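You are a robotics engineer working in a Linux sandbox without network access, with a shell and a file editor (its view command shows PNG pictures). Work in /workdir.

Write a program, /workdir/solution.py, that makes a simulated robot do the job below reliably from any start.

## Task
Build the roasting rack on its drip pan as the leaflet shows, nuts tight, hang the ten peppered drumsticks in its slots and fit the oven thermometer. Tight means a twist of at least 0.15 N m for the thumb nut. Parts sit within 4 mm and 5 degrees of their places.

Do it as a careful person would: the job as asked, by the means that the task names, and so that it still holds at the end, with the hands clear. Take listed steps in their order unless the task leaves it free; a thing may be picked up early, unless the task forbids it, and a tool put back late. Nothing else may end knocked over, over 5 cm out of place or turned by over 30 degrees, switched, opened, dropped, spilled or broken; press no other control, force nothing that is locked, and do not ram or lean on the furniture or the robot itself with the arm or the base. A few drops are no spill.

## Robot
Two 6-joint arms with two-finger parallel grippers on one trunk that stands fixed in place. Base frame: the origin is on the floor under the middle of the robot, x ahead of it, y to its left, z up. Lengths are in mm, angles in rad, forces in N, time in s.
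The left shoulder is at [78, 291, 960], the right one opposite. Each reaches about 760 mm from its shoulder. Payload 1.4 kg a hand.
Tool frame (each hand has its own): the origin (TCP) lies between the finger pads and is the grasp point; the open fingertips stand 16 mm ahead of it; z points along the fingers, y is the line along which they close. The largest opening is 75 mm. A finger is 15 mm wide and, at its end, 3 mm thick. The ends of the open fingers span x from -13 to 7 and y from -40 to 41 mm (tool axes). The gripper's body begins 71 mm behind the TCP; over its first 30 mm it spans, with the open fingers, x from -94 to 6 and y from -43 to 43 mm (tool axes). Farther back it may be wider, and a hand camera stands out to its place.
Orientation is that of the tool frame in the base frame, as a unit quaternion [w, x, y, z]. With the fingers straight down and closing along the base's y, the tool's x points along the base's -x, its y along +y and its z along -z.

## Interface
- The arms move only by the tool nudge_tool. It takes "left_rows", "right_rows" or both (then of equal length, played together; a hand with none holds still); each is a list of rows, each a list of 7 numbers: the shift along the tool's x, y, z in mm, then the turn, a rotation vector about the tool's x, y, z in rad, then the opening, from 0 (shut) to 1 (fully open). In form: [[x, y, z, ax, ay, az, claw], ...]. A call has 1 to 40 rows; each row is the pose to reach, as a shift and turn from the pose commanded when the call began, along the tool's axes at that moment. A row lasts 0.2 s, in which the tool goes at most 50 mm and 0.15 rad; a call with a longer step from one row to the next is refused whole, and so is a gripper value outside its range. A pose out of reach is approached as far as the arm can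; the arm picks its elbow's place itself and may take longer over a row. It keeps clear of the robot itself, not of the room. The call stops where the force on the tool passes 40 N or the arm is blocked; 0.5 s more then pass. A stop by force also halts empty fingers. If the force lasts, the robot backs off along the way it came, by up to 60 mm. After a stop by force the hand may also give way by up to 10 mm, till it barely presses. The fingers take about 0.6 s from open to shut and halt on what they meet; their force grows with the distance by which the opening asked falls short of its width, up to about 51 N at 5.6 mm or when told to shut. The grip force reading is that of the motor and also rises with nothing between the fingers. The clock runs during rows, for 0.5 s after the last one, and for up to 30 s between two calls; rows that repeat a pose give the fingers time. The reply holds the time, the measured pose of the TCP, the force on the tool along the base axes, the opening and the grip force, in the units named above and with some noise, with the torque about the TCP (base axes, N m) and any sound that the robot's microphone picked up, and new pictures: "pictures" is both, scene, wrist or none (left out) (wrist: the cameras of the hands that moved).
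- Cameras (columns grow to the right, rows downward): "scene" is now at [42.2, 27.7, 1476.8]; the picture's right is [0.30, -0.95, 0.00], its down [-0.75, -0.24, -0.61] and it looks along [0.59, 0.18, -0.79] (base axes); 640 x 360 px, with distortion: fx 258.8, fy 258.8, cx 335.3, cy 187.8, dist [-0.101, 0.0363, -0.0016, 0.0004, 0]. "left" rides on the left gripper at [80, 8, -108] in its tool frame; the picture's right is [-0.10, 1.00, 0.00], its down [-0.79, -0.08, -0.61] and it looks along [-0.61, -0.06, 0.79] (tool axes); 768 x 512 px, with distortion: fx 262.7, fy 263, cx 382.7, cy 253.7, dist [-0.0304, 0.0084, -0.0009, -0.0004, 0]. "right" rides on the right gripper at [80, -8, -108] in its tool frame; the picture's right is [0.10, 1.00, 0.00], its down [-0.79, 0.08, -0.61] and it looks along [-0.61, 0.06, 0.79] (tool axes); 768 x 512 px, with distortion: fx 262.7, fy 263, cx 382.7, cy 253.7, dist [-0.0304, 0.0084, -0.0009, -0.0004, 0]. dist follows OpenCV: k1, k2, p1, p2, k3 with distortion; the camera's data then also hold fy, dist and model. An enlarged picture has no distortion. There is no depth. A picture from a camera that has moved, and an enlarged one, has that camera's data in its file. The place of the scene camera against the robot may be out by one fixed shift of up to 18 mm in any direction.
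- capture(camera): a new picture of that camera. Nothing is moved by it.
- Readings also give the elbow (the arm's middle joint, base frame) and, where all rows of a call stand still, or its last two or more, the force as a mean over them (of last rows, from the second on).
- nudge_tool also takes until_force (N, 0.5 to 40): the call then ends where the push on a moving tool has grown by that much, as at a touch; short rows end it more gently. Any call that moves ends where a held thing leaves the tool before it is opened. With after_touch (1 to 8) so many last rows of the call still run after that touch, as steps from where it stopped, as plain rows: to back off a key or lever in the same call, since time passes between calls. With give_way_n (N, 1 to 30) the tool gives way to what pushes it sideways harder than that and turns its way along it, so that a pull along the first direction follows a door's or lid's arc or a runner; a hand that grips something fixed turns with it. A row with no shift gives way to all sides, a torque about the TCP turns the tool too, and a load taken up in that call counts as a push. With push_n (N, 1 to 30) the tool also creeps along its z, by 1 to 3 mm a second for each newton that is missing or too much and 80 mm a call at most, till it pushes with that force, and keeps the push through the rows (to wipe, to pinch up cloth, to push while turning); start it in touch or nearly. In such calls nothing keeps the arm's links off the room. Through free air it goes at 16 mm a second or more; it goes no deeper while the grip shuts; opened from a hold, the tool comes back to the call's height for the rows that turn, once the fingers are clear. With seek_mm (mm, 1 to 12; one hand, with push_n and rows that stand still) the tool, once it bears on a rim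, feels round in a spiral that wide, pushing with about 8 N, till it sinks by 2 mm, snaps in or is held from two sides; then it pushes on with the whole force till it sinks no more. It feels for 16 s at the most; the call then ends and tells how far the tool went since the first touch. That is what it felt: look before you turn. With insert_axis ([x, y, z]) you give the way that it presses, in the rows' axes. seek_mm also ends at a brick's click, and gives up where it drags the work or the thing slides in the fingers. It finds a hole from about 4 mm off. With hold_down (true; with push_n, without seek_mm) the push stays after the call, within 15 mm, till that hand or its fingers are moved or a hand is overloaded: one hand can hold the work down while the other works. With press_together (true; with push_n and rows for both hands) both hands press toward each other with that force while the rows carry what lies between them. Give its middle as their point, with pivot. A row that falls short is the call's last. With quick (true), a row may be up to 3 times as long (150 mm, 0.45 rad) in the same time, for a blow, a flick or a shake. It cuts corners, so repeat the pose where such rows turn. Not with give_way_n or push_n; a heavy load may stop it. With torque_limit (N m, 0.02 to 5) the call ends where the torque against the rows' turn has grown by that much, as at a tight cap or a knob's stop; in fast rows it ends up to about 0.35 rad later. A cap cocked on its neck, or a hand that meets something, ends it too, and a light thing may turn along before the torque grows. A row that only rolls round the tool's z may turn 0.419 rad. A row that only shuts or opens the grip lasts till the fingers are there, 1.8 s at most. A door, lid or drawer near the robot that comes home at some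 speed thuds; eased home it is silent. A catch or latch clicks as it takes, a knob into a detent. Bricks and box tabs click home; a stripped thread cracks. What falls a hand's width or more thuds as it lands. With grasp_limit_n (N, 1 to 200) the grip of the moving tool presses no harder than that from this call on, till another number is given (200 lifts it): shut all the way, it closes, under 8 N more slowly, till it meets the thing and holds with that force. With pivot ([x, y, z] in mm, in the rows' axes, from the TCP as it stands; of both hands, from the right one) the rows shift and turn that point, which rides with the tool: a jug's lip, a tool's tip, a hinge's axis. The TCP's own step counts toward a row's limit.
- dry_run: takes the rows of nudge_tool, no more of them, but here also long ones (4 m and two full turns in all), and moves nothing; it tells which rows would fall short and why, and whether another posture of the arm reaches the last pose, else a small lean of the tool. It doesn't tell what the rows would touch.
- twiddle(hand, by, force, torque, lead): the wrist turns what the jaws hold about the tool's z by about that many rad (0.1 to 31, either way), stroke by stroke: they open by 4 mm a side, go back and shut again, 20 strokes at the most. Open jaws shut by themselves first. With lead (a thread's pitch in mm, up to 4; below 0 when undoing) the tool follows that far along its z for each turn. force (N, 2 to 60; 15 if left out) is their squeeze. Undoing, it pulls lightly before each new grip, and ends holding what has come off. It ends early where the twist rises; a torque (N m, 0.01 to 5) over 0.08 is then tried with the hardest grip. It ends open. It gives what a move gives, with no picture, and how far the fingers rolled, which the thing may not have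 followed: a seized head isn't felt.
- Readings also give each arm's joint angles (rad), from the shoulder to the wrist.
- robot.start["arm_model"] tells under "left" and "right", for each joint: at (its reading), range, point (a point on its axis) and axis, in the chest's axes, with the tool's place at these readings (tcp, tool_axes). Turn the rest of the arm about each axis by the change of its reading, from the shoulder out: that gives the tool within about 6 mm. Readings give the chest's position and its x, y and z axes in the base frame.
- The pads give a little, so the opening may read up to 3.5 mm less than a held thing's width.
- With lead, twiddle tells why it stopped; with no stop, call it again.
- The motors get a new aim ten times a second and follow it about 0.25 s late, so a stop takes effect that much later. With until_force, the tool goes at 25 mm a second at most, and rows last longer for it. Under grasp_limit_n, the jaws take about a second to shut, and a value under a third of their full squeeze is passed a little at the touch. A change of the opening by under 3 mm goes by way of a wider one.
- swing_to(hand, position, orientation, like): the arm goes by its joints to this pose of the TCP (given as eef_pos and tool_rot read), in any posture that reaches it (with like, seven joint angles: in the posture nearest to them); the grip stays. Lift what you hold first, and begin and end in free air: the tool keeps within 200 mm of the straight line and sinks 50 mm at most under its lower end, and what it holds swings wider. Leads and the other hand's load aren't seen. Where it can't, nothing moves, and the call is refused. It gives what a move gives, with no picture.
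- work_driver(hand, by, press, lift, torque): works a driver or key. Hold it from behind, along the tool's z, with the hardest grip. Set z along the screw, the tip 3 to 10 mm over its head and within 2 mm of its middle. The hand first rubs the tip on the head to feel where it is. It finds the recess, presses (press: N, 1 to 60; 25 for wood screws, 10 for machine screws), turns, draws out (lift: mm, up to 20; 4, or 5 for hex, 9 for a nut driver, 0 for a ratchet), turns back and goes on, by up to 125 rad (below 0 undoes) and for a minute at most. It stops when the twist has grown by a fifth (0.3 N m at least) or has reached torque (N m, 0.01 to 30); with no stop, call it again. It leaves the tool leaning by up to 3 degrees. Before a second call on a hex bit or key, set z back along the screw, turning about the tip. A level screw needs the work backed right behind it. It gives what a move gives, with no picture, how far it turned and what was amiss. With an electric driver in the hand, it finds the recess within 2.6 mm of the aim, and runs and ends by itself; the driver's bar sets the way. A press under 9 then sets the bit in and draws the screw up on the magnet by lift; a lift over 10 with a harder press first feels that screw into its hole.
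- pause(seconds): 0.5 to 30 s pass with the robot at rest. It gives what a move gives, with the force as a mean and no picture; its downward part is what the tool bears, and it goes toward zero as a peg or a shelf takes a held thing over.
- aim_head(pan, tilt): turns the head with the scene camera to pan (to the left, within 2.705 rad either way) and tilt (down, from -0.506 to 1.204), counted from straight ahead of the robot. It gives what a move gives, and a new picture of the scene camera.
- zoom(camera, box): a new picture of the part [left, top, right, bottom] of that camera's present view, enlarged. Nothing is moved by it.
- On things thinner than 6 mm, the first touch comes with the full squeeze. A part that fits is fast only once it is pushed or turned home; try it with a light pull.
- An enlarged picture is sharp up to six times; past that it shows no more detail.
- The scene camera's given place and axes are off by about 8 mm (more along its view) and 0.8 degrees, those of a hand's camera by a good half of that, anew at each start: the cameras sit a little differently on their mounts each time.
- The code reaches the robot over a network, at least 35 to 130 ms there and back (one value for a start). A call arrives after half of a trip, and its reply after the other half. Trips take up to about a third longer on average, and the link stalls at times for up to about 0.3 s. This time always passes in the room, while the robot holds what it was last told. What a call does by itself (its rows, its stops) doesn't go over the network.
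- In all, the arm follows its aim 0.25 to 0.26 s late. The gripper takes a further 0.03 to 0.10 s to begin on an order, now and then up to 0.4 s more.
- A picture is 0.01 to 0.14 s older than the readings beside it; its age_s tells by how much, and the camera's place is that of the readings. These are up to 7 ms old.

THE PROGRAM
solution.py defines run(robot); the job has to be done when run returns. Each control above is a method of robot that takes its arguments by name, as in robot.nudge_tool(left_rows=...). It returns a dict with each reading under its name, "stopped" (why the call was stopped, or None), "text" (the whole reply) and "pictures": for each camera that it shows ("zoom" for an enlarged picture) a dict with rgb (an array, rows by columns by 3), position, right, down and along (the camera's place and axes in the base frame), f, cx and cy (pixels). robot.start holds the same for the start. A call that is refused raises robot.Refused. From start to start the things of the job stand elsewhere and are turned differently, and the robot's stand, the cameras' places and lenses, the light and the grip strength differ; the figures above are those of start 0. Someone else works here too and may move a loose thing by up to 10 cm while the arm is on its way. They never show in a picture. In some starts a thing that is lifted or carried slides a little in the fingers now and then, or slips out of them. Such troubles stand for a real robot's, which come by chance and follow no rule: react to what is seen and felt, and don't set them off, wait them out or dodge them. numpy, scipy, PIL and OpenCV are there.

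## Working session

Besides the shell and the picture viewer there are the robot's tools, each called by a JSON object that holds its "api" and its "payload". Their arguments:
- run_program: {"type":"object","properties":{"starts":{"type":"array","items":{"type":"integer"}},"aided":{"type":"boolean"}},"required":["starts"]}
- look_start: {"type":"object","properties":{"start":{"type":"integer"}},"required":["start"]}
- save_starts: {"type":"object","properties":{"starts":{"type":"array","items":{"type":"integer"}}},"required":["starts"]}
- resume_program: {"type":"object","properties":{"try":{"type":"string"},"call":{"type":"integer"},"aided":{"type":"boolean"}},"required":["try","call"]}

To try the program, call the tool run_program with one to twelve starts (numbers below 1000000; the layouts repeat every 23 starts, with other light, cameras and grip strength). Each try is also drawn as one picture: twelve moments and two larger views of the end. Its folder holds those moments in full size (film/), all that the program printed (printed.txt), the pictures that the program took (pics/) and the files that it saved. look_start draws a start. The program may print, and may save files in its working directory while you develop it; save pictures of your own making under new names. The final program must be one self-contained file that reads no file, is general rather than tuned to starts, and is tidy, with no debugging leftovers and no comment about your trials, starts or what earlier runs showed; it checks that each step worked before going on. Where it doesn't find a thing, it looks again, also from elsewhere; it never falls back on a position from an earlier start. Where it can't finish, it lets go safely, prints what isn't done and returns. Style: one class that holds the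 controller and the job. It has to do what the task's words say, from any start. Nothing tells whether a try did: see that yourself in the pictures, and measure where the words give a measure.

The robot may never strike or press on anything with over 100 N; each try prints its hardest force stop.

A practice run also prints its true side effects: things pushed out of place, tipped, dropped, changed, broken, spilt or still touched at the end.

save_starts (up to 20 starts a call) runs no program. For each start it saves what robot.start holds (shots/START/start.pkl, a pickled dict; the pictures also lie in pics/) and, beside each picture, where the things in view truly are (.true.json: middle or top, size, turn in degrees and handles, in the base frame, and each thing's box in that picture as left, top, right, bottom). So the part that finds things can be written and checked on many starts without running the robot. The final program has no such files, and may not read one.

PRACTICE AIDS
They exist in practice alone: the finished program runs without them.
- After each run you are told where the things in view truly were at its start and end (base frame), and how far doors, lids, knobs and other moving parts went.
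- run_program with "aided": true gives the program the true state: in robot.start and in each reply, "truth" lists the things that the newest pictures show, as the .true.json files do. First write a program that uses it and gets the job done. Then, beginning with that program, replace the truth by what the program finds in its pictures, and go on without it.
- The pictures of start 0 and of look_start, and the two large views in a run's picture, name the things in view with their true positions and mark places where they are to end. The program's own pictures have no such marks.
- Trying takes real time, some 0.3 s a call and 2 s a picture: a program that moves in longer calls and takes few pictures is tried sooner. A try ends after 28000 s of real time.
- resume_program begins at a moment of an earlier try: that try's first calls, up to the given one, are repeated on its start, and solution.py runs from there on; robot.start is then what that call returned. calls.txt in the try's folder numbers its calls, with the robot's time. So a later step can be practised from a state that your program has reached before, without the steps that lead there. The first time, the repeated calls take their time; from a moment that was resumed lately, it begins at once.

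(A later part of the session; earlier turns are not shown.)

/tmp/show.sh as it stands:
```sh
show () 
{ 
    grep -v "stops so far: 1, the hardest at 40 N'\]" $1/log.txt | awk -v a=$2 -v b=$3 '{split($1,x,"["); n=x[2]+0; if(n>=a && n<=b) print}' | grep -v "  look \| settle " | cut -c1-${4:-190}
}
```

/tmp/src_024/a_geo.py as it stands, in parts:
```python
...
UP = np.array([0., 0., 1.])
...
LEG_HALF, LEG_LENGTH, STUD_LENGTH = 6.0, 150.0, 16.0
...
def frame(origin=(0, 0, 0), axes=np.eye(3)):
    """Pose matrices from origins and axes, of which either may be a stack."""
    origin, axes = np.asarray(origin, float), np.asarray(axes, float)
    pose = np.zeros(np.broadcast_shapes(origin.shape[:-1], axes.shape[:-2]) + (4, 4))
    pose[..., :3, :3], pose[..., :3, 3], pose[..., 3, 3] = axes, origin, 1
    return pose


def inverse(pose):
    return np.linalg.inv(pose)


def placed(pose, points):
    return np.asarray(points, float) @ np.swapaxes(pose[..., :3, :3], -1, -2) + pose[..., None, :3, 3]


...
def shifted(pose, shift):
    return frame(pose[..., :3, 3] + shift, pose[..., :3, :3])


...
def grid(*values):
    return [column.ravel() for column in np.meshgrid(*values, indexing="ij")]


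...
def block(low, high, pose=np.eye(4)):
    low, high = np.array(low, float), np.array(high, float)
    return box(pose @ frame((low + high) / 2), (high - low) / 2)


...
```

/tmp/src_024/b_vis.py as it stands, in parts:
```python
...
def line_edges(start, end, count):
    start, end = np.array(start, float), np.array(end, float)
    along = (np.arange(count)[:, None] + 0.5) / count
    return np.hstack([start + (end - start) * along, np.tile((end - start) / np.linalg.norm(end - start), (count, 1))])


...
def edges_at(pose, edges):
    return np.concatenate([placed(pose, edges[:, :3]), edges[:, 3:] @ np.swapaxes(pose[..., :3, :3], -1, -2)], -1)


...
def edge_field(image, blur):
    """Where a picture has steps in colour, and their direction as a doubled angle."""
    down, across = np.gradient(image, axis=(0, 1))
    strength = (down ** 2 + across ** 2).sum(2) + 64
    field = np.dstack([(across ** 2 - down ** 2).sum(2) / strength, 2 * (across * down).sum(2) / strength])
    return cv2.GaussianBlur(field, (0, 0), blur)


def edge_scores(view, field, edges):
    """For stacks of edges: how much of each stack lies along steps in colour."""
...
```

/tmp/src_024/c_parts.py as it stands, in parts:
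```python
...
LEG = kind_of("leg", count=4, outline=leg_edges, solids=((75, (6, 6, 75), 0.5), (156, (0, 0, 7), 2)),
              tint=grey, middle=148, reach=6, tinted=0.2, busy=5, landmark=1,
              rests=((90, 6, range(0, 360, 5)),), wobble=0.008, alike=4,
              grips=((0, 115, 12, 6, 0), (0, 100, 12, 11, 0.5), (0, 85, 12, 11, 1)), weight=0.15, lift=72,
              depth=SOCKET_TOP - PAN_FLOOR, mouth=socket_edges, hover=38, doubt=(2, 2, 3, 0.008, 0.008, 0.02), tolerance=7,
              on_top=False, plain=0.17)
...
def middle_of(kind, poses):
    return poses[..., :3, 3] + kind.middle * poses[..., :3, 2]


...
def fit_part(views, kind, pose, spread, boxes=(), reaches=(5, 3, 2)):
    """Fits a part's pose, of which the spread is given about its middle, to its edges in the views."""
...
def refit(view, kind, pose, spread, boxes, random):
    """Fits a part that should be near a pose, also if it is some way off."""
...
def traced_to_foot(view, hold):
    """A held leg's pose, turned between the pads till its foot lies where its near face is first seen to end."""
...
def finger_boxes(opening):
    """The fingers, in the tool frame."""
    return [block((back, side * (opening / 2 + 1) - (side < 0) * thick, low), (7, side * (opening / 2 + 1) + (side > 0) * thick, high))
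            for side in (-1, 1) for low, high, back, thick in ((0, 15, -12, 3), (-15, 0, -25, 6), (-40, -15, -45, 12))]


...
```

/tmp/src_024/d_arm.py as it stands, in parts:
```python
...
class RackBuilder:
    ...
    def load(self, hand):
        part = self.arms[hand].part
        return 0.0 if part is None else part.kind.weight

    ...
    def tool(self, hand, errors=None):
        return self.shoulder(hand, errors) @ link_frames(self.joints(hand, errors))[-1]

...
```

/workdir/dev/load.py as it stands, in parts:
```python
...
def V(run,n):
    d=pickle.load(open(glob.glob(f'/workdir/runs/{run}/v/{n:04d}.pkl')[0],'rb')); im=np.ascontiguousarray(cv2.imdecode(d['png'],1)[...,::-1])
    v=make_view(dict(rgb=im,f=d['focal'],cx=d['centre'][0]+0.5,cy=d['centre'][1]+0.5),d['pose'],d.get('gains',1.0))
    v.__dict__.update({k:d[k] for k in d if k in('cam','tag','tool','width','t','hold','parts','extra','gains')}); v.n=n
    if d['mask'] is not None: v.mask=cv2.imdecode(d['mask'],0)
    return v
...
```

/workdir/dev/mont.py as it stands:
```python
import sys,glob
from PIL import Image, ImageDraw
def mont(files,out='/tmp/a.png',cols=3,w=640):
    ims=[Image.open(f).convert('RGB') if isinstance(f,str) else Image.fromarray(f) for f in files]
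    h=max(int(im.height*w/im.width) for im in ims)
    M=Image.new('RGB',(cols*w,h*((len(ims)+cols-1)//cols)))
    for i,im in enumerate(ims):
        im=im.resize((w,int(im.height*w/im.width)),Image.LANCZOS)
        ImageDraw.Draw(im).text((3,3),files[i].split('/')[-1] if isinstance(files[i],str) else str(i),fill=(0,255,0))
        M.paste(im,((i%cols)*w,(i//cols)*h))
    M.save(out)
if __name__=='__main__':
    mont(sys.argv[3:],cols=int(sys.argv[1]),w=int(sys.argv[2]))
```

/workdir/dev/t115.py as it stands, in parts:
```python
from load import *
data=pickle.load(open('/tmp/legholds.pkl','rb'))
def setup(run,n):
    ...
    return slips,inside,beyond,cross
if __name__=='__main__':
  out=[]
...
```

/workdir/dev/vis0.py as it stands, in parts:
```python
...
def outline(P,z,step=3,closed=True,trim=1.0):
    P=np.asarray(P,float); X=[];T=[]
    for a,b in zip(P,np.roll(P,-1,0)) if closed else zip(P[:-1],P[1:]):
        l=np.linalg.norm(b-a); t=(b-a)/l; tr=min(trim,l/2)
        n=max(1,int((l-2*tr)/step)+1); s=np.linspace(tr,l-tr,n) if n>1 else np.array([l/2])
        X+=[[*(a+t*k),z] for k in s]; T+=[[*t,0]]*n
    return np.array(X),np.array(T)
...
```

```bash
cd /workdir/dev; cat > t116.py <<'EOF'
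from load import *
from multiprocessing import Pool
data=[d for d in pickle.load(open('/tmp/legholds.pkl','rb')) if not(d[0]=='023_start112' and d[1]>240) and not (d[0]=='024_start223' and d[1]>80) and d[0]!='020_start58']
def slid_out(view, hold, gain=0.45):
    slips = np.arange(0, 42.)
    edges = LEG.outline(placed(inverse(hold), [view.pose[:3, 3]])[0], 1.5)
    sides = np.vstack([line_edges((*corner, 1), (*corner, 13), 7) for corner in zip(*grid(*[(-LEG_HALF, LEG_HALF)] * 2))])
    field, poses = edge_field(view.soft, 1.2 * view.scale), hold @ frame(-slips[:, None] * UP)
    foot, above, below = (edge_scores(view, field, edges_at(poses, each)) for each in (edges[np.abs(edges[:, 2]) < 0.1], sides, sides - 16 * np.eye(6)[2]))
    scores = foot + 2 * (above - below)
    return poses[scores.argmax()] if scores.max() > scores[:4].max() + gain else None
def algo(near,tool,hold,width,mode):
    kind=LEG; fingers=finger_boxes(width); rnd=np.random.default_rng(0)
    lever = middle_of(kind, hold) - [0, 0, 8]
    slopes = np.block([[np.eye(3), np.cross(np.eye(3), lever).T], [np.zeros((3, 3)), np.eye(3)]])
    spread = slopes @ np.diag([1.5, 0.7, 1.5, 0.012, 0.04, 0.02]) ** 2 @ slopes.T
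    fit = refit(near, kind, hold, spread, fingers, rnd)
    for slip in range(-6, 40, 3) if fit.share < 0.85 else ():
        slipped = fit_part([near], kind, shifted(hold, -slip * tool[2, :3] * [1, 0, 1]), spread, fingers)
        fit = slipped if slipped.share > fit.share + 0.06 else fit
    h=fit.pose if fit.share>0.45 else hold
    out=[fit_part([near], kind, traced_to_foot(near, h), spread / 9, fingers, (2, 2)).pose]
    for gain in (0.45,0.3):
        p=slid_out(near,h,gain)
        if p is None: out.append(out[0]); continue
        slip=(p-hold)[:3,3]@hold[:3,2]
        f=fit_part([near],kind,hold@frame(slip*UP),spread,fingers)
        out.append(fit_part([near], kind, traced_to_foot(near, f.pose), spread / 9, fingers, (2, 2)).pose)
    return out
def job(d):
    run,n,before,after,l=d
    v=V(run,n); near=Record(**{**vars(v),'pose':inverse(v.tool)@v.pose,'mask':None})
    if (run,n)==('024_start223',76): after=after@frame(-17*UP)
    res=[]
    for s in (0,9,17,28):
        prior=before@frame(((after-before)[:3,3]@before[:3,2]+s)*UP)
        res.append([(inverse(after)@p)[:3,3] for p in algo(near,v.tool,prior,v.width,0)])
    return np.array(res)
if __name__=='__main__':
    data=data[::2]+[d for d in data if d[0]=='024_start223'][-1:]
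    with Pool(2) as p: R=np.array(p.map(job,data))
    pickle.dump((data,R),open('/tmp/r116.pkl','wb'))
    for i,s in enumerate((0,9,17,28)): print(s,[((np.abs(R[:,i,m,2])>5).sum(),(np.abs(R[:,i,m,2])>9).sum(),(np.abs(R[:,i,m,0])>4).sum()) for m in range(3)],len(R))
    print(R[-1,:,:,2])
EOF
export OMP_NUM_THREADS=1; time python t116.py
```

```text
0 [(np.int64(0), np.int64(0), np.int64(2)), (np.int64(0), np.int64(0), np.int64(2)), (np.int64(0), np.int64(0), np.int64(2))] 103
9 [(np.int64(6), np.int64(1), np.int64(9)), (np.int64(4), np.int64(0), np.int64(7)), (np.int64(4), np.int64(0), np.int64(7))] 103
17 [(np.int64(16), np.int64(11), np.int64(5)), (np.int64(10), np.int64(4), np.int64(5)), (np.int64(10), np.int64(4), np.int64(5))] 103
28 [(np.int64(12), np.int64(7), np.int64(6)), (np.int64(5), np.int64(1), np.int64(5)), (np.int64(5), np.int64(1), np.int64(5))] 103
[[ 1.61  1.61  1.61]
 [-2.11 -2.11 -2.11]
 [17.05  1.67  1.67]
 [17.91 -2.   -2.  ]]
real	2m29.018s
user	4m6.630s
sys	0m36.449s
```

```bash
cd /workdir/runs; . /tmp/show.sh; grep -v "stops so far" 024_start212/log.txt | awk -F'[][ ]' '$2>=215 && $2<=300' | cut -c1-200; echo ...;  grep -v "stops so far" 024_start212/log.txt | awk -F'[][ ]' '$2>=545 && $2<=760' | grep -v " plate [0-9]" | cut -c1-220; grep -v "stops so far" 024_start212/log.txt | awk -F'[][ ]' '$2>=675 && $2<=690' | cut -c1-220
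```

```text
[215 404s]   plumb 29>18 aim [-143.1   45.4] from [ 0.3  0.2 28. ] to [-1.8  2.1 17.1] F [ -8. -11.  -3.]
[216 405s]   plumb 18>6 aim [-143.1   45.4] from [-1.8  2.1 17.1] to [-1.1  2.8 10.3] F [0. 1. 2.]
[217 406s]   plumb 6>-6 aim [-143.1   45.4] from [-1.1  2.8 10.3] to [-1.   3.1  0.1] F [-0. -0.  4.]
[224 418s]   fitted leg scene 0.36 [-142.2   45.2  753.4] off [ 0.8  0.2 -0.6] [-0.4 -0.2  0.2] TRUE [([-143.0, 45.0, 837.0], 1.0, 0)]
[224 418s] STEP leg [-143.  -45.  754.]
[224 418s] PICK right leg [ -33.8 -332.6  897.8] t1 y63 at 115.0 d6 h0 l19 r0 -> [-143.  -45.  754.] t0 h90 l20 r0
[226 423s]   look right 187 0.72 [ 0.7 -0.   0.6] [ 0.  -0.2 -0. ]
[227 423s]   close True [ -34.1 -333.8  898.5] t0 y32
[231 433s]   settle 3 [-0.2 -0.8 -2.3]
[233 437s]   picked right [ -37.8 -334.9  937.7] F [-4.5 -1.  -5.6] w 11.2
[235 441s]   look right 198 0.81 [-0.  -0.4 -0.2] [-0.1  0.1  0.1]
[236 441s]   hold 63 0.93 [0.2 0.8 0.1] [-0.5 -0.8  0. ] w 11.2 tilt 1.0
[237 441s]   mouth 58 0.63 [-0.2 -0.8 -0.6]
[241 450s]   settle 3 [0.3 0.9 0.8]
[242 452s]   plumb 29>18 aim [-143.2  -45.8] from [ 0.3  0.9 29.9] to [-0.7  3.4 21.8] F [1. 1. 3.]
[246 461s]   settle 3 [2.2 2.  2.6]
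[247 463s]   plumb 29>18 aim [-143.1  -46.3] from [ 2.2  2.  31.7] to [ 0.4  1.3 26.5] F [4. 4. 7.]
[251 472s]   settle 3 [-0.5  0.1 -2.1]
[252 474s]   plumb 29>18 aim [-143.2  -46.2] from [-0.5  0.1 27. ] to [-0.4  1.  27. ] F [6. 5. 8.]
[256 483s]   settle 3 [ 0.9  0.6 -0.2]
[257 484s]   plumb 29>18 aim [-142.8  -46.5] from [ 0.9  0.6 28.9] to [-0.3  1.  26.5] F [4. 5. 9.]
[260 488s]   look right 200 0.82 [-0.   0.1  0.1] [0.  0.  0.1]
[261 488s]   hold 59 0.87 [ 0.1 -0.5 -0.5] [ 0.3 -0.3 -0.1] w 11.2 tilt 0.3
[262 488s]   mouth 64 0.70 [-0.1 -0.9 -0.7]
[266 497s]   settle 3 [1.1 0.6 2.2]
[267 499s]   plumb 29>18 aim [-142.9  -47. ] from [ 1.1  0.6 31.3] to [ 0.9  0.4 27.2] F [4. 4. 8.]
[271 508s]   settle 3 [0.6 0.9 3.3]
[272 510s]   plumb 29>18 aim [-143.   -47.2] from [ 0.6  0.9 32.4] to [ 0.3  0.9 27.4] F [5. 5. 9.]
[276 519s]   settle 3 [0.6 3.7 0.4]
[277 521s]   plumb 29>18 aim [-143.8  -44.8] from [ 0.6  3.7 29.5] to [ 0.4  3.3 23.6] F [1. 1. 3.]
[281 530s]   settle 3 [ 1.6 -1.6 -0.4]
[282 532s]   plumb 29>18 aim [-143.7  -45. ] from [ 1.6 -1.6 28.7] to [ 1.2 -0.7 27. ] F [ 1. -0.  4.]
[285 534s]   look right 197 0.82 [ 0.1 -0.1 -0. ] [-0.  0. -0.]
[286 534s]   hold 58 0.85 [ 0.1 -0.2  0. ] [0.1 0.  0. ] w 11.2 tilt 0.2
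[287 534s]   mouth 62 0.67 [-0.1 -0.8 -0.6]
[291 544s]   settle 3 [0.6 0.3 2.6]
[292 546s]   plumb 29>18 aim [-143.8  -44.7] from [ 0.6  0.3 31.7] to [-0.7  3.  19.4] F [-1. -1.  2.]
[293 547s]   plumb 18>6 aim [-143.8  -44.7] from [-0.7  3.  19.4] to [-1.1  3.1  7.4] F [5. 4. 1.]
[294 549s]   plumb 6>-6 aim [-143.8  -44.7] from [-1.1  3.1  7.4] to [-0.4  3.5  0.9] F [2. 3. 5.]
...
[552 903s]   plumb 5>-10 aim [ 0.6 -1.1] from [-1.2  0.5  3.4] to [ 2.2 -2.2 -2.2] F [ 1. -0.  2.]
[554 905s] RECOVER <run_path>.Trouble: the plate does not go over the studs ['insist', 'fit', 'fit', 'fit_plate']
[562 922s] STEP plate [  0.   0. 907.]
[562 922s] PICK left plate [ -0.4 362.8 763.6] t0 y179 at 16.0 d6 h-44 l30 r0 -> [  0.   0. 907.] t0 h-45 l29 r0
[566 928s]   look left UNMATCHED
[567 928s]   close True [ 11.  365.4 762.5] t0 y-40
[567 928s] PICK left plate [ 11.  365.4 762.5] t0 y-40 at 16.0 d6 h-45 l29 r0 -> [  0.   0. 907.] t0 h-45 l29 r0
[569 930s]   look left 191 0.68 [-0.6  0.4 -0.2] [-0.2  0.   0. ]
[570 930s]   close True [ 11.1 365.  762.3] t0 y8
[574 940s]   settle 3 [-1.  -0.8 -2.1]
[576 943s]   picked left [  8.9 366.7 821.8] F [-3.5 -2.3 -6.5] w 22.1
[588 961s]   plumb 5>-10 aim [ 0.3 -0.1] from [-1.   0.6  1.8] to [ 0.6 -1.5 -2. ] F [ 2. -0.  1.]
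[599 976s]   plumb 5>-10 aim [0.5 0.3] from [-1.1 -1.   3. ] to [ 1.1 -2.5 -2.8] F [ 4. -1.  2.]
[604 983s]   plumb 5>-10 aim [ 0.8 -0.2] from [ 0.  -0.1  6.4] to [ 0.9 -1.6 -3.7] F [-5.  2. -0.]
[615 997s]   plumb 5>-10 aim [0.6 0.6] from [ 0.  -0.5  4. ] to [ 0.8 -0.7 -3.5] F [ 4. -1.  2.]
[622 1007s]   plumb 5>-10 aim [-0.5 -0.5] from [-0.1  0.3  6.4] to [ 0.8 -2.  -3.2] F [ 6. -1.  2.]
[633 1021s]   plumb 5>-10 aim [0.3 1.2] from [ 0.8 -1.   5.5] to [ 1.7 -1.7 -4.6] F [ 2. -0.  3.]
[642 1034s]   plumb 5>-10 aim [-1.2 -0.1] from [-0.1  0.3  3.8] to [ 1.7 -2.4 -4.1] F [ 4. -1.  4.]
[647 1041s]   plumb 5>-10 aim [-0.4  0.6] from [0.6 0.1 7.6] to [ 0.7 -3.3 -3.4] F [ 4. -0.  4.]
[658 1055s]   plumb 5>-10 aim [0.  0.6] from [0.8 0.3 6.8] to [ 2.6 -1.8 -4.2] F [ 5. -0.  3.]
[663 1062s]   plumb 5>-10 aim [ 0.  -1.2] from [-0.2  0.5  3.2] to [ 1.8 -2.4 -4. ] F [1. 1. 2.]
[674 1077s]   plumb 5>-10 aim [0.  0.4] from [-0.1 -0.7  4.7] to [ 0.2 -1.3 -5.2] F [ 2. -0.  2.]
[676 1079s]   plumb -10>-22 aim [-0.1  1.4] from [ 0.2 -1.3 -5.2] to [  2.6  -0.9 -10.6] F [ 4. -1.  4.]
[683 1088s]   fitted plate scene 0.55 [  2.3   0.8 910.3] off [2.3 0.8 3.3] [-0.3  2.3  0.1] TRUE [([0.0, -1.0, 927.0], -89.0, 3)]
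[684 1094s]   aim_hand [  0.   0. 923.] left
[687 1095s]   look left 123 0.55 [ 0.1 -0.3 -0.7] [ 0.1  0.  -0. ]
[688 1095s]   fitted plate left 0.30 [  0.8  -0.1 914.6] off [ 0.8 -0.1  7.6] [-0.   0.6  0.3] TRUE [([0.0, -1.0, 927.0], -89.0, 3)]
[688 1095s] RECOVER <run_path>.Trouble: a plate sits 4.1 mm off its place ['insist', 'fit', 'fit', 'fit_plate', 'confirm']
[691 1102s] STEP plate [  0.   0. 907.]
[691 1102s] PICK left plate [  2.3   0.8 910.3] t2 y8 at 16.0 d6 h-44 l28 r-1 -> [  0.   0. 907.] t0 h-45 l29 r0
[695 1108s]   look left UNMATCHED
[696 1108s]   close True [ -0.5  -0.4 914.7] t3 y4
[699 1116s]   settle 2 [ 0.2 -0.1 -0.4]
[701 1119s]   picked left [ -4.7   0.4 968.1] F [-6.   3.  -8.3] w 22.1
[709 1129s]   plumb 5>-10 aim [ 0.1 -0.4] from [0.1 0.5 5.9] to [ -0.8  -0.1 -11.3] F [ 5. -2.  0.]
[711 1130s]   plumb -10>-22 aim [ 0.4 -0.1] from [ -0.8  -0.1 -11.3] to [  1.3  -1.1 -18.1] F [ 4. -1.  3.]
[718 1140s]   fitted plate scene 0.49 [ -0.3  -0.2 907.2] off [-0.3 -0.2  0.2] [-0.3 -0.2  0.1] TRUE [([1.0, -1.0, 919.0], -90.0, 0)]
[732 1141s] stock nut [-140.2 -324.1  759.7] t0 y134 [  70.4 -301.5  759.8] t1 y148 [ 210.2 -374.1  744.7] t179 y162 [ -59.5 -438.1  760.1] t2 y121
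[732 1141s] stock thermometer [-200.8 -573.1  747. ] t179 y-106
[733 1153s] STEP drumstick [108.   44.5 907. ]
[733 1153s] PICK left drumstick [ -3.5 230.4 768.3] t93 y-88 at 8.0 d8 h-87 l27 r0 -> [108.  44. 907.] t0 h-52 l40 r0
[735 1160s]   look left 123 0.68 [-0.6  1.   1. ] [0.1 0.1 0.1]
[736 1160s]   close True [ -2.9 230.5 768.1] t94 y-89
[740 1171s]   picked left [ -1.6 222.4 928.2] F [-6.1 -3.3 -2.1] w 26.1
[741 1171s]   look left 190 0.75 [ 0.3 -0.8  1.1] [-0.2 -0.2 -0.1]
[741 1171s]   hold 90 0.66 [ 0.3 -0.3  0.2] [-0.1  8.8  0.5] w 26.1 tilt 8.4
[741 1171s]   straight h-52 l40 r0 -> h-52 l38 r0 askew 0.2 kn [-0.8 -0.4  7.6]
[745 1175s]   look left 95 0.56 [-0.1  0.6 -0.1] [ 0.2 -0.1 -0.2]
[745 1175s]   hold 97 0.70 [ 0.1  0.  -0.3] [-0.2  0.5  0.5] w 26.1 tilt 1.0
[745 1175s]   straight h-52 l38 r0 -> h-52 l38 r0 askew 0.3 kn [-0.7 -0.4  7.3]
[748 1179s]   look left 96 0.80 [-2.1  0.4  0.4] [ 0.3  0.2 -0.4]
[750 1183s] FINAL [([-141.0, 201.0, 766.0], 94.0, 93), ([-66.0, 201.0, 766.0], 87.0, 93), ([110.0, 44.0, 863.0], -52.0, 1), ([72.0, 201.0, 766.0], 86.0, 93), ([135.0, 201.0, 766.0], 93.0, 93), ([-140.0, -201.0, 766.0], -
[750 1183s] TIME UP
[750 1183s] END real 2288 cpu 90
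[675 1077s]   plate 68 0.83 [  0.1   0.1 917.6] [ 0.2 -0.  -0.1] moved [-0.1  1.   0. ] [-0.3  0.1 -0.2] top -5.3
[676 1079s]   plumb -10>-22 aim [-0.1  1.4] from [ 0.2 -1.3 -5.2] to [  2.6  -0.9 -10.6] F [ 4. -1.  4.]
[683 1088s]   fitted plate scene 0.55 [  2.3   0.8 910.3] off [2.3 0.8 3.3] [-0.3  2.3  0.1] TRUE [([0.0, -1.0, 927.0], -89.0, 3)]
[684 1094s]   aim_hand [  0.   0. 923.] left
[687 1095s]   look left 123 0.55 [ 0.1 -0.3 -0.7] [ 0.1  0.  -0. ]
[688 1095s]   fitted plate left 0.30 [  0.8  -0.1 914.6] off [ 0.8 -0.1  7.6] [-0.   0.6  0.3] TRUE [([0.0, -1.0, 927.0], -89.0, 3)]
[688 1095s] RECOVER <run_path>.Trouble: a plate sits 4.1 mm off its place ['insist', 'fit', 'fit', 'fit_plate', 'confirm']
```

```bash
cd /workdir/runs; grep -v "stops so far" 024_start212/log.txt | awk -F'[][ ]' '$2>=296 && $2<=400' | cut -c1-170; for d in 02[34]_*; do echo -n "$d $(head -1 $d/log.txt | cut -d' ' -f4): $(grep -c 'plumb 5>-10' $d/log.txt) $(grep 'PICK.*plate' $d/log.txt | head -1 | sed 's/.*at 16.0//');  "; echo; done
```

```text
[301 560s]   fitted leg scene 0.37 [-142.8  -44.5  753.7] off [ 0.2  0.5 -0.3] [-0.3 -0.1  0.1] TRUE [([-143.0, -45.0, 837.0], 0.0, 0)]
[301 560s] STEP plate [  0.   0. 907.]
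[301 560s] PICK left plate [ -0.4 362.9 763.4] t0 y71 at 16.0 d6 h0 l29 r0 -> [  0.   0. 907.] t0 h0 l29 r0
[303 564s]   look left 188 0.79 [ 2.  -0.8  1.7] [-0.3 -0.4 -0. ]
[304 564s]   close True [ -0.4 362.8 763.6] t0 y179
[308 574s]   settle 3 [-0.4 -0.7 -0.7]
[310 576s]   picked left [ -7.  359.4 818.4] F [-0.3  0.  -6.4] w 22.1
[313 582s]   plate 89 0.98 [ -4.5  -0.1 944. ] [ 0.1  0.1 -0.9] moved [ 0.9  3.5 -0.3] [ 0.2 -0.3 -0.3] top 21.2
[315 585s]   plate 90 0.98 [ -0.8  -1.  932.9] [-0.3 -0.1 -0.3] moved [ 0.8 -1.  -0.7] [-0.  -0.3 -0.3] top 10.3
[317 587s]   plate 88 0.96 [  0.1   0.8 924.4] [0.1 0.4 0.2] moved [ 0.4  0.3 -0.2] [ 0.  -0.1 -0. ] top 2.5
[319 590s]   plate 87 0.95 [  0.1  -0.2 927. ] [-0.   0.2 -0. ] moved [ 0.4 -0.1 -0.2] [-0.1 -0.  -0. ] top 4.6
[320 592s]   plumb 5>-10 aim [ 0.4 -0.1] from [-0.2 -0.   4.2] to [ 0.1  0.  -5.4] F [ 2. -1.  2.]
[321 592s]   plate 84 0.91 [  0.   -0.2 916.7] [-0.1  0.9  0.1] moved [-0.5 -0.1 -0.7] [-0.   1.   0.1] top -3.9
[324 597s]   plate 90 0.98 [ -1.    0.5 927.1] [ 0.1  0.1 -0.2] moved [0.3 0.  0.5] [-0. -0.  0.] top 4.6
[326 600s]   plate 89 0.97 [ -0.5   1.3 927.7] [0.1 0.  0.3] moved [0.  0.1 0.1] [ 0.  -0.2 -0. ] top 4.8
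[328 602s]   plate 87 0.95 [ -1.   -1.5 927.9] [-0.2  0.1 -0.2] moved [-0.   0.1 -0.1] [-0.1  0.  -0. ] top 5.1
[330 605s]   plate 90 0.97 [  0.2   1.6 930.2] [ 0.1 -0.1  0. ] moved [-0.   0.1  0.2] [ 0. -0. -0.] top 7.5
[331 607s]   plumb 5>-10 aim [-0.4  0.1] from [0.6 1.5 7. ] to [ 1.4 -2.2 -2.7] F [ 2. -0.  2.]
[332 607s]   plate 83 0.89 [  0.8  -2.1 919.9] [-0.2 -0.3  0.1] moved [-0.1  0.1 -0.6] [0.1 0.4 0.1] top -2.1
[335 612s]   plate 90 0.97 [  0.3   0.4 930.6] [-0.1 -0.3  0.1] moved [ 0.1 -0.3  0.5] [-0.  0. -0.] top 8.5
[337 614s]   plate 90 0.97 [ -0.6  -0.4 930.3] [-0.1 -0.1  0.2] moved [-0.1  0.1 -0.2] [0.  0.  0.1] top 7.6
[339 617s]   plate 89 0.97 [ -0.    0.2 928.6] [ 0.1 -0.2 -0. ] moved [ 0.1 -0.   0. ] [-0.  -0.1 -0.1] top 6.2
[340 619s]   plumb 5>-10 aim [-0.4  0.1] from [0.3 0.1 5.6] to [ 4.  -3.  -2.2] F [ 5. -2.  4.]
[341 619s]   plate 86 0.95 [  3.4  -2.8 919.8] [-0.6 -0.3  0.2] moved [-0.2  0.1 -1. ] [ 0.   1.2 -0. ] top -1.9
[344 624s]   plate 88 0.96 [ -0.2  -0.8 929. ] [-0.2 -0.1  0. ] moved [-0.1  0.   0.4] [-0.1 -0.2  0. ] top 6.5
[346 626s]   plate 88 0.96 [ -1.5  -0.2 925.2] [-0.   0.2 -0.2] moved [ 0.3 -0.2  0.5] [-0.1  0.   0. ] top 2.7
[348 629s]   plate 91 0.98 [ -2.5  -0.4 925.1] [ 0.1  0.2 -0. ] moved [-0.3 -0.3 -0. ] [ 0.   0.  -0.1] top 2.7
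[350 632s]   plate 90 0.98 [ -1.1  -0.7 928.8] [-0.2  0.1 -0.1] moved [0.1 0.2 0.1] [-0.1  0.   0. ] top 6.3
[351 634s]   plumb 5>-10 aim [-1.  -0.2] from [-0.1 -0.4  5.7] to [ 0.7 -1.7 -2.6] F [2. 1. 2.]
[352 634s]   plate 90 0.97 [ -0.5  -1.7 920.4] [-0.1 -0.4 -0. ] moved [-0.2  0.2 -0.2] [ 0.1 -0.   0.1] top -1.7
[355 638s]   plate 91 0.98 [  1.5  -0.2 930.6] [-0.  -0.3  0. ] moved [ 0.3 -0.1  0.2] [ 0.   0.  -0.1] top 8.4
[357 641s]   plate 88 0.96 [  1.3   0.3 929.6] [-0.2 -0.1 -0.1] moved [-0.  -0.4  0. ] [-0.1 -0.   0. ] top 7.0
[359 644s]   plate 89 0.96 [ -0.3   1.2 927. ] [0.2 0.1 0.3] moved [-0.1  0.4 -0.2] [0.2 0.1 0. ] top 4.3
[361 646s]   plate 90 0.98 [  1.4  -1.2 929.7] [-0.2 -0.1  0.1] moved [0.1 0.2 0.4] [-0.1 -0.   0.1] top 7.2
[362 649s]   plumb 5>-10 aim [1.  0.4] from [ 0.5 -1.6  6.4] to [ 0.6 -1.8 -6.4] F [ 4. -2.  2.]
[363 649s]   plate 89 0.94 [  1.2  -1.1 916.1] [-0.1  1.   0.3] moved [-0.4  0.3 -0.9] [0.1 1.2 0. ] top -4.3
[366 653s]   plate 91 0.98 [  0.4   1.  928.3] [ 0.1  0.2 -0.1] moved [ 0.2 -0.2  0.5] [ 0.1 -0.1 -0.1] top 5.8
[368 656s]   plate 92 0.99 [  1.6  -0.3 928.4] [ 0.1 -0.   0. ] moved [-0.4 -0.6 -0.1] [-0.1  0.1  0.1] top 5.5
[370 658s]   plate 90 0.98 [  1.5   0.5 926.9] [-0.   0.1 -0. ] moved [0.5 0.3 0.5] [-0.  -0.1 -0. ] top 4.2
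[371 661s]   plumb 5>-10 aim [1.4 0.6] from [ 0.1 -0.1  3.4] to [ 0.1 -1.  -5.3] F [ 2. -0.  2.]
[372 661s]   plate 90 0.96 [  1.3  -0.3 917.5] [-0.2  0.5  0. ] moved [-0.2  0.1 -0.7] [0.  0.8 0. ] top -4.2
[375 665s]   plate 90 0.97 [ -1.    0.  929.6] [-0.1 -0.   0.2] moved [-0.1 -0.1  0.2] [ 0.  -0.  -0.1] top 6.7
[377 668s]   plate 91 0.98 [ -1.1   0.2 926.7] [-0. -0.  0.] moved [ 0.1 -0.2  0.3] [-0.  -0.   0.1] top 3.9
[378 670s]   plumb 5>-10 aim [-0.7 -0.1] from [-0.4  0.3  3.5] to [ 1.7 -1.7 -2.5] F [ 2. -0.  2.]
[379 670s]   plate 88 0.95 [  0.8  -1.9 919.7] [-0.5 -0.3  0.2] moved [-0.3 -0.1 -1.1] [ 0.1  0.6 -0. ] top -2.1
[382 675s]   plate 92 0.99 [  1.5   0.6 927.8] [ 0.1 -0.2  0.1] moved [0.5 0.1 0.7] [-0.1 -0.2 -0.1] top 5.4
[384 677s]   plate 92 0.99 [ -0.2   0.4 928.9] [0.1 0.2 0.1] moved [-0.4  0.1 -0. ] [ 0.1  0.  -0. ] top 6.6
[386 680s]   plate 89 0.97 [ -0.6  -1.  927.3] [0.1 0.1 0.2] moved [0.2 0.4 0.4] [0.  0.  0.1] top 4.5
[388 683s]   plate 91 0.98 [  0.5   0.7 927.7] [-0.   0.1  0.1] moved [-0.3 -0.4 -0.2] [-0.   0.  -0.1] top 5.0
[389 685s]   plumb 5>-10 aim [ 0.2 -0.4] from [0.4 1.1 4.9] to [ 2.7 -2.  -2.7] F [ 2. -1.  2.]
[390 685s]   plate 85 0.91 [  2.7  -2.7 919.5] [-0.5 -0.4  0.1] moved [-0.2 -0.3 -0.6] [0.  0.5 0. ] top -2.1
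[393 689s]   plate 91 0.98 [ -0.   -0.4 929.6] [-0.3 -0.1  0.2] moved [0.1 0.3 0.6] [ 0.  -0.1  0.1] top 7.3
[395 692s]   plate 89 0.97 [  0.4  -1.3 929.8] [-0.2 -0.2  0. ] moved [ 0. -0. -0.] [-0.   0.1  0.1] top 7.4
[397 695s]   plate 88 0.97 [ -1.1  -2.7 928. ] [-0.1 -0.   0.2] moved [-0.   0.4  0.1] [-0.  -0.  -0.1] top 5.2
[399 697s]   plate 87 0.97 [  1.1  -0.9 928.9] [ 0.4 -0.1  0.2] moved [0.  0.3 0.2] [ 0.  -0.   0.1] top 6.5
[400 700s]   plumb 5>-10 aim [ 0.1 -0.5] from [ 1.  -0.4  5.7] to [ 6.8 -2.5 -3.2] F [ 6. -3.  4.]
023_start110 18: 1  d6 h0 l19 r0 -> [  0.   0. 907.] t0 h0 l20 r0;  
023_start112 20: 1  d6 h0 l30 r0 -> [  0.   0. 907.] t0 h0 l29 r0;  
023_start113 21: 4  d6 h0 l29 r0 -> [  0.   0. 907.] t0 h0 l29 r0;  
023_start114 22: 1  d6 h0 l19 r0 -> [  0.   0. 907.] t0 h0 l20 r0;  
023_start121 6: 1  d6 h0 l19 r0 -> [  0.   0. 907.] t0 h0 l20 r0;  
023_start128 13: 1  d6 h0 l29 r0 -> [  0.   0. 907.] t0 h0 l29 r0;  
023_start147 9: 1  d6 h0 l30 r0 -> [  0.   0. 907.] t0 h0 l29 r0;  
023_start177 16: 1  d6 h-45 l29 r0 -> [  0.   0. 907.] t0 h-45 l29 r0;  
023_start93 1: 1  d6 h0 l30 r0 -> [  0.   0. 907.] t0 h0 l29 r0;  
023_start94 2: 1  d6 h0 l20 r0 -> [  0.   0. 907.] t0 h0 l20 r0;  
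023_start95 3: 1  d6 h0 l29 r0 -> [  0.   0. 907.] t0 h0 l29 r0;  
023_start96 4: 1  d6 h0 l30 r0 -> [  0.   0. 907.] t0 h0 l29 r0;  
024_start207 0: 5  d6 h0 l19 r0 -> [  0.   0. 907.] t0 h0 l20 r0;  
024_start212 5: 37  d6 h0 l29 r0 -> [  0.   0. 907.] t0 h0 l29 r0;  
024_start214 7: 1  d6 h0 l19 r0 -> [  0.   0. 907.] t0 h0 l20 r0;  
024_start215 8: 1  d6 h0 l29 r0 -> [  0.   0. 907.] t0 h0 l29 r0;  
024_start217 10: 1  d6 h-44 l29 r0 -> [  0.   0. 907.] t0 h-45 l29 r0;  
024_start218 11: 2  d6 h-44 l29 r0 -> [  0.   0. 907.] t0 h-45 l29 r0;  
024_start219 12: 3  d6 h-44 l40 r0 -> [  0.   0. 907.] t0 h-45 l40 r0;  
024_start221 14: 1  d6 h0 l29 r0 -> [  0.   0. 907.] t0 h0 l29 r0;  
024_start222 15: 1  d6 h-44 l40 r0 -> [  0.   0. 907.] t0 h-45 l40 r0;  
024_start223 16: 0 ;  
024_start224 17: 2  d6 h0 l30 r0 -> [  0.   0. 907.] t0 h0 l29 r0;  
024_start226 19: 1  d6 h-44 l30 r0 -> [  0.   0. 907.] t0 h-45 l29 r0;  
```

```bash
cd /workdir/runs; for d in 02[034]_*; do echo "$d: $(grep -A1 'plumb 5>-10' $d/log.txt | grep ' top ' | sed 's/.*plate [0-9]* [0-9.]* //; s/moved.*top//' | tr -s ' ' | tr '\n' ';' | cut -c1-420) $(grep 'plumb -10>-22' $d/log.txt | sed 's/.*to//' | tr '\n' ' ')"; done; grep -v "stops so far" 024_start207/log.txt | awk -F'[][ ]' '$2>=245 && $2<=300' | grep -v "plate [0-9]" | cut -c1-200
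```

```text
020_start46: [ -0.5 -1.1 912.3] [ 0.2 0.1 -0.1] -10.3;  [  0.7  -2.5 -17. ] F [ 4. -2.  4.] 
020_start50: [ 0.9 -2.5 919.5] [-0.1 -0.3 0.4] -2.6;[ 0.5 -0.1 919.7] [-0.1 -0.3 0.1] -2.5;[ 2.4 -1.5 919.2] [ 0.1 -0.3 -0.1] -2.9;[ 1.1 -1.5 919.8] [-0.3 -0.3 0.1] -2.3;[ 1.3 -1.7 919.5] [-0.1 -0.3 0.2] -2.7;[ 0.9 -0.5 913.3] [-0.1 -0.2 0.1] -9.1;  [ -0.1  -0.7 -18.7] F [2. 0. 2.] 
020_start51: [ -1.5 -0.7 922.1] [-0.5 -0.2 -0.2] 0.0;[ -1.8 0.8 922.3] [ 0.1 -0.2 -0.3] 0.0;[ 4. -2.9 919.3] [-0.5 -1.3 0.1] -0.2;[ -2.2 1.2 919.7] [ 0.6 0.3 -0.3] -2.1;[ -2.7 -1.7 922.1] [-0.3 -0.1 -0.3] -0.3;[ 0.1 -1.1 914.5] [ 0.1 -0.4 -0. ] -7.3;  [ -0.7  -2.2 -15.4] F [10. -4.  3.] 
020_start53: [ 0.2 0. 911. ] [0.2 0. 0. ] -11.7;  [  1.2  -1.9 -18.3] F [ 2. -0.  2.] 
020_start55: [ 4.1 -0.6 916.9] [-0.2 -1.3 0.5] -2.8;[ 0.3 -0.5 918.9] [ 0.1 -0.5 -0. ] -2.9;[ 0.7 -1.1 919.3] [ 0.1 -0.4 0.2] -2.6;[ 3.4 -1.7 917.6] [ 0.1 -1.1 0.3] -2.6;[ 1.2 -0.8 912.9] [ 0.1 -0.2 0.2] -9.4;  [  0.8  -3.  -20.3] F [-0.  0.  1.] 
020_start56:  
020_start58:  
020_start62: [ 0.9 -0.3 912.1] [ 0.2 -0.1 -0.2] -10.4;  [ -0.4  -2.2 -15.4] F [12. -7.  3.] 
020_start63: [ 3.4 -3.2 919.5] [-0.7 -1.3 0.1] 0.1;[ -1.4 -1.3 921.7] [-0.2 -0.2 0.2] -0.7;[ 4.4 -2.9 918.8] [-0.4 -1.5 -0. ] -0.1;[ -0.6 -1.1 915.2] [0.1 0.1 0.1] -7.5;  [  1.   -1.9 -18. ] F [-2.  2.  0.] 
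020_start64: [ 5.2 -1.9 918.2] [-0.3 -1.3 0.2] -1.2;[ 0.2 -0.5 913.9] [ 0.1 -0.1 0.3] -8.6;  [  1.8  -1.  -18.3] F [ 0. -1.  3.] 
020_start77: [ 0.5 -0.6 913.7] [-0.2 -0.1 -0.1] -9.0;  [ -0.2  -1.6 -18.9] F [ 4. -2.  2.] 
020_start88: [ -0.6 -0.8 914.3] [ 0.1 -0. 0. ] -8.5;  [ -0.3  -1.9 -16.4] F [ 6. -3. -0.] 
023_start110: [ 0.1 0.1 913.8] [-0.1 -0.4 -0.1] -8.2;  [  0.2   0.1 -18.4] F [ 2. -0.  3.] 
023_start112: [ 0.3 -0. 912.3] [ 0.1 -0.2 0. ] -10.1;  [  1.1  -2.2 -17. ] F [ 3. -3.  5.] 
023_start113: [ -0.6 0.1 920.8] [-0.3 -0.2 0. ] -1.4;[ 3.6 -2.7 919.3] [-0.6 -1.2 0.1] -0.3;[ 4.6 -4.1 919.6] [-0.6 -1.2 0. ] 0.1;[ 0.2 -0.5 915.4] [-0.1 0. -0.1] -7.5;  [ -0.5  -3.  -17.6] F [ 2. -0.  2.] 
023_start114: [ 0.7 -0.5 913.1] [-0.1 -0.4 -0.1] -8.8;  [ -0.4  -0.5 -18.1] F [ 1. -1.  1.] 
023_start121: [ -0.1 -1. 910.7] [-0.1 -0.3 0.2] -11.6;  [ -0.2  -1.7 -18.1] F [ 2. -3.  5.] 
023_start128: [ -1.5 -0.2 916.1] [-0. 0.2 0. ] -6.5;  [  0.3  -0.6 -16.9] F [11. -8.  3.] 
023_start147: [ -0.4 -0.4 915. ] [-0.3 -0.3 -0.1] -7.1;  [ -0.1  -0.6 -18.3] F [ 6. -3. -0.] 
023_start177: [ 0.1 -0.5 909.7] [0.4 0.3 0. ] -12.3;  [ -0.8  -0.9 -15.6] F [ 8. -5.  1.] 
023_start93: [ 1.2 0.5 913.7] [ 0.1 -0.4 0.2] -8.2;  [  1.   -0.4 -17.6] F [ 2. -3.  3.] 
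023_start94: [ -0.7 -1.5 912.2] [-0.2 0. 0. ] -10.6;  [ -0.2  -1.6 -16.6] F [ 3. -1.  4.] 
023_start95: [ -0.1 -0.7 914.6] [-0.1 -0.1 -0. ] -8.1;  [  0.9  -1.5 -18.1] F [ 2. -2.  2.] 
023_start96: [ 0.5 -1. 913.5] [-0.1 -0.2 -0.1] -8.9;  [  1.   -0.9 -17.1] F [ 1. -0.  2.] 
024_start207: [ 3.6 -2.4 918.4] [-0.2 -0.4 0.1] -3.5;[ 2. -2.6 919.4] [ 0.1 -0.4 0. ] -2.6;[ 2.1 -3.5 918.7] [-0.3 -0.5 0.2] -2.9;[ -0.9 -0.3 914.3] [0. 1.2 0.1] -5.6;[ -0.7 -0.6 913.4] [-0. -0.3 0.2] -8.8;  [  4.7  -3.4 -11.8] F [ 5. -2.  6.]  [  0.6  -1.9 -18.9] F [ 1. -0.  2.] 
024_start212: [ 0. -0.2 916.7] [-0.1 0.9 0.1] -3.9;[ 0.8 -2.1 919.9] [-0.2 -0.3 0.1] -2.1;[ 3.4 -2.8 919.8] [-0.6 -0.3 0.2] -1.9;[ -0.5 -1.7 920.4] [-0.1 -0.4 -0. ] -1.7;[ 1.2 -1.1 916.1] [-0.1 1. 0.3] -4.3;[ 1.3 -0.3 917.5] [-0.2 0.5 0. ] -4.2;[ 0.8 -1.9 919.7] [-0.5 -0.3 0.2] -2.1;[ 2.7 -2.7 919.5] [-0.5 -0.4 0.1] -2.1;[ 6.8 -4.6 919.2] [-0.6 -0.4 0.1] -2.3;[ 2. -3.1 919.4] [-0.4 -0.3 -0.1] -2.4;[ 2.3 -2. 920.1] [-0.4 -0.3 -0.2]  [  2.6  -0.9 -10.6] F [ 4. -1.  4.]  [  1.3  -1.1 -18.1] F [ 4. -1.  3.] 
024_start214: [ 0.5 0.1 913.4] [ 0.2 -0.1 0.2] -9.1;  [  0.8  -0.5 -17.7] F [-1.  0.  2.] 
024_start215: [ -0.2 -0.9 914.7] [-0.1 0.1 -0.1] -8.1;  [  1.4  -0.9 -19. ] F [ 4. -2.  4.] 
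024_start217: [ -1.7 -0.4 914.4] [-0.3 -0.1 0. ] -8.0;  [ -1.3  -0.3 -15.6] F [ 6. -4.  1.] 
024_start218: [ -0.3 -1.2 919.9] [-0.1 -0. 0.1] -3.0;[ -0.9 -0.4 909.4] [0. 0.6 0.1] -12.1;  [ -0.1  -1.2 -16.7] F [ 9. -6.  2.] 
024_start219: [ 0.6 -1.7 917. ] [-0.3 -0.3 0.2] -4.9;[ 3.6 -3.7 917.5] [-0.6 -1.5 0.1] -1.4;[ 2. -0.2 912.9] [-0.2 -0.3 0.3] -9.2;  [  0.5  -1.5 -18.2] F [ 3. -2.  2.] 
024_start221: [ -0.7 0. 911.6] [ 0.1 -0.2 -0.3] -10.7;  [ -2.   -1.5 -17.2] F [ 2. -0.  2.] 
024_start222: [ 0.6 0.1 912.2] [ 0.1 -0.3 -0.2] -10.0;  [  0.2  -1.7 -17.9] F [ 3. -2.  1.] 
024_start223:  
024_start224: [ 3.4 -3.9 920.2] [-0.8 -1.2 0.1] 0.8;[ 0.1 -0.7 916.2] [-0.2 -0.1 0.1] -6.4;  [ -0.4  -0.3 -17.3] F [ 2. -2.  2.] 
024_start226: [ -1.1 -0.5 914.3] [0. 0.1 0.1] -8.3;  [ -0.8  -1.8 -17.6] F [10. -6.  2.] 
[250 460s]   plumb 5>-10 aim [1.  0.6] from [0.  0.1 7. ] to [-2.  -0.8 -8.1] F [ 0. -0.  1.]
[252 462s]   plumb -10>-22 aim [1.1 0.5] from [-2.  -0.8 -8.1] to [  4.7  -3.4 -11.8] F [ 5. -2.  6.]
[259 471s]   fitted plate scene 0.55 [  2.5  -0.5 910.6] off [ 2.5 -0.5  3.6] [-0.3  2.3  0.2] TRUE [([1.0, -2.0, 927.0], -90.0, 3)]
[260 476s]   aim_hand [  0.   0. 923.] left
[261 476s]   look left 139 0.59 [1.2 0.5 0.4] [ 0.1 -0.2  0. ]
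[262 476s]   fitted plate left 0.35 [  1.5  -1.  914.7] off [ 1.5 -1.   7.7] [-0.2  1.1  0.1] TRUE [([1.0, -2.0, 927.0], -90.0, 3)]
[262 476s] RECOVER <run_path>.Trouble: a plate sits 4.4 mm off its place ['insist', 'fit', 'fit', 'fit_plate', 'confirm']
[265 481s] STEP plate [  0.   0. 907.]
[265 481s] PICK left plate [  2.5  -0.5 910.6] t2 y8 at 16.0 d6 h0 l27 r0 -> [  0.   0. 907.] t0 h0 l29 r0
[269 488s]   look left 112 0.55 [ 0.2  0.4 -0.2] [ 0.1 -0.1 -0. ]
[270 488s]   close True [  1.2  -0.3 913.6] t3 y6
[273 495s]   settle 2 [ 0.3 -0.3 -0.2]
[275 498s]   picked left [ -0.6   2.9 976.8] F [-1.   0.  -7.1] w 22.0
[287 514s]   plumb 5>-10 aim [0.  0.5] from [ 1.4 -0.4  7.4] to [-0.9 -0.8 -9.6] F [ 1. -0.  0.]
[289 517s]   plumb -10>-22 aim [0.2 0.3] from [-0.9 -0.8 -9.6] to [  0.6  -1.9 -18.9] F [ 1. -0.  2.]
[296 526s]   fitted plate scene 0.53 [  0.1  -0.1 906.6] off [ 0.1 -0.1 -0.4] [-0.2 -0.2  0.1] TRUE [([-1.0, -1.0, 919.0], -90.0, 0)]
```

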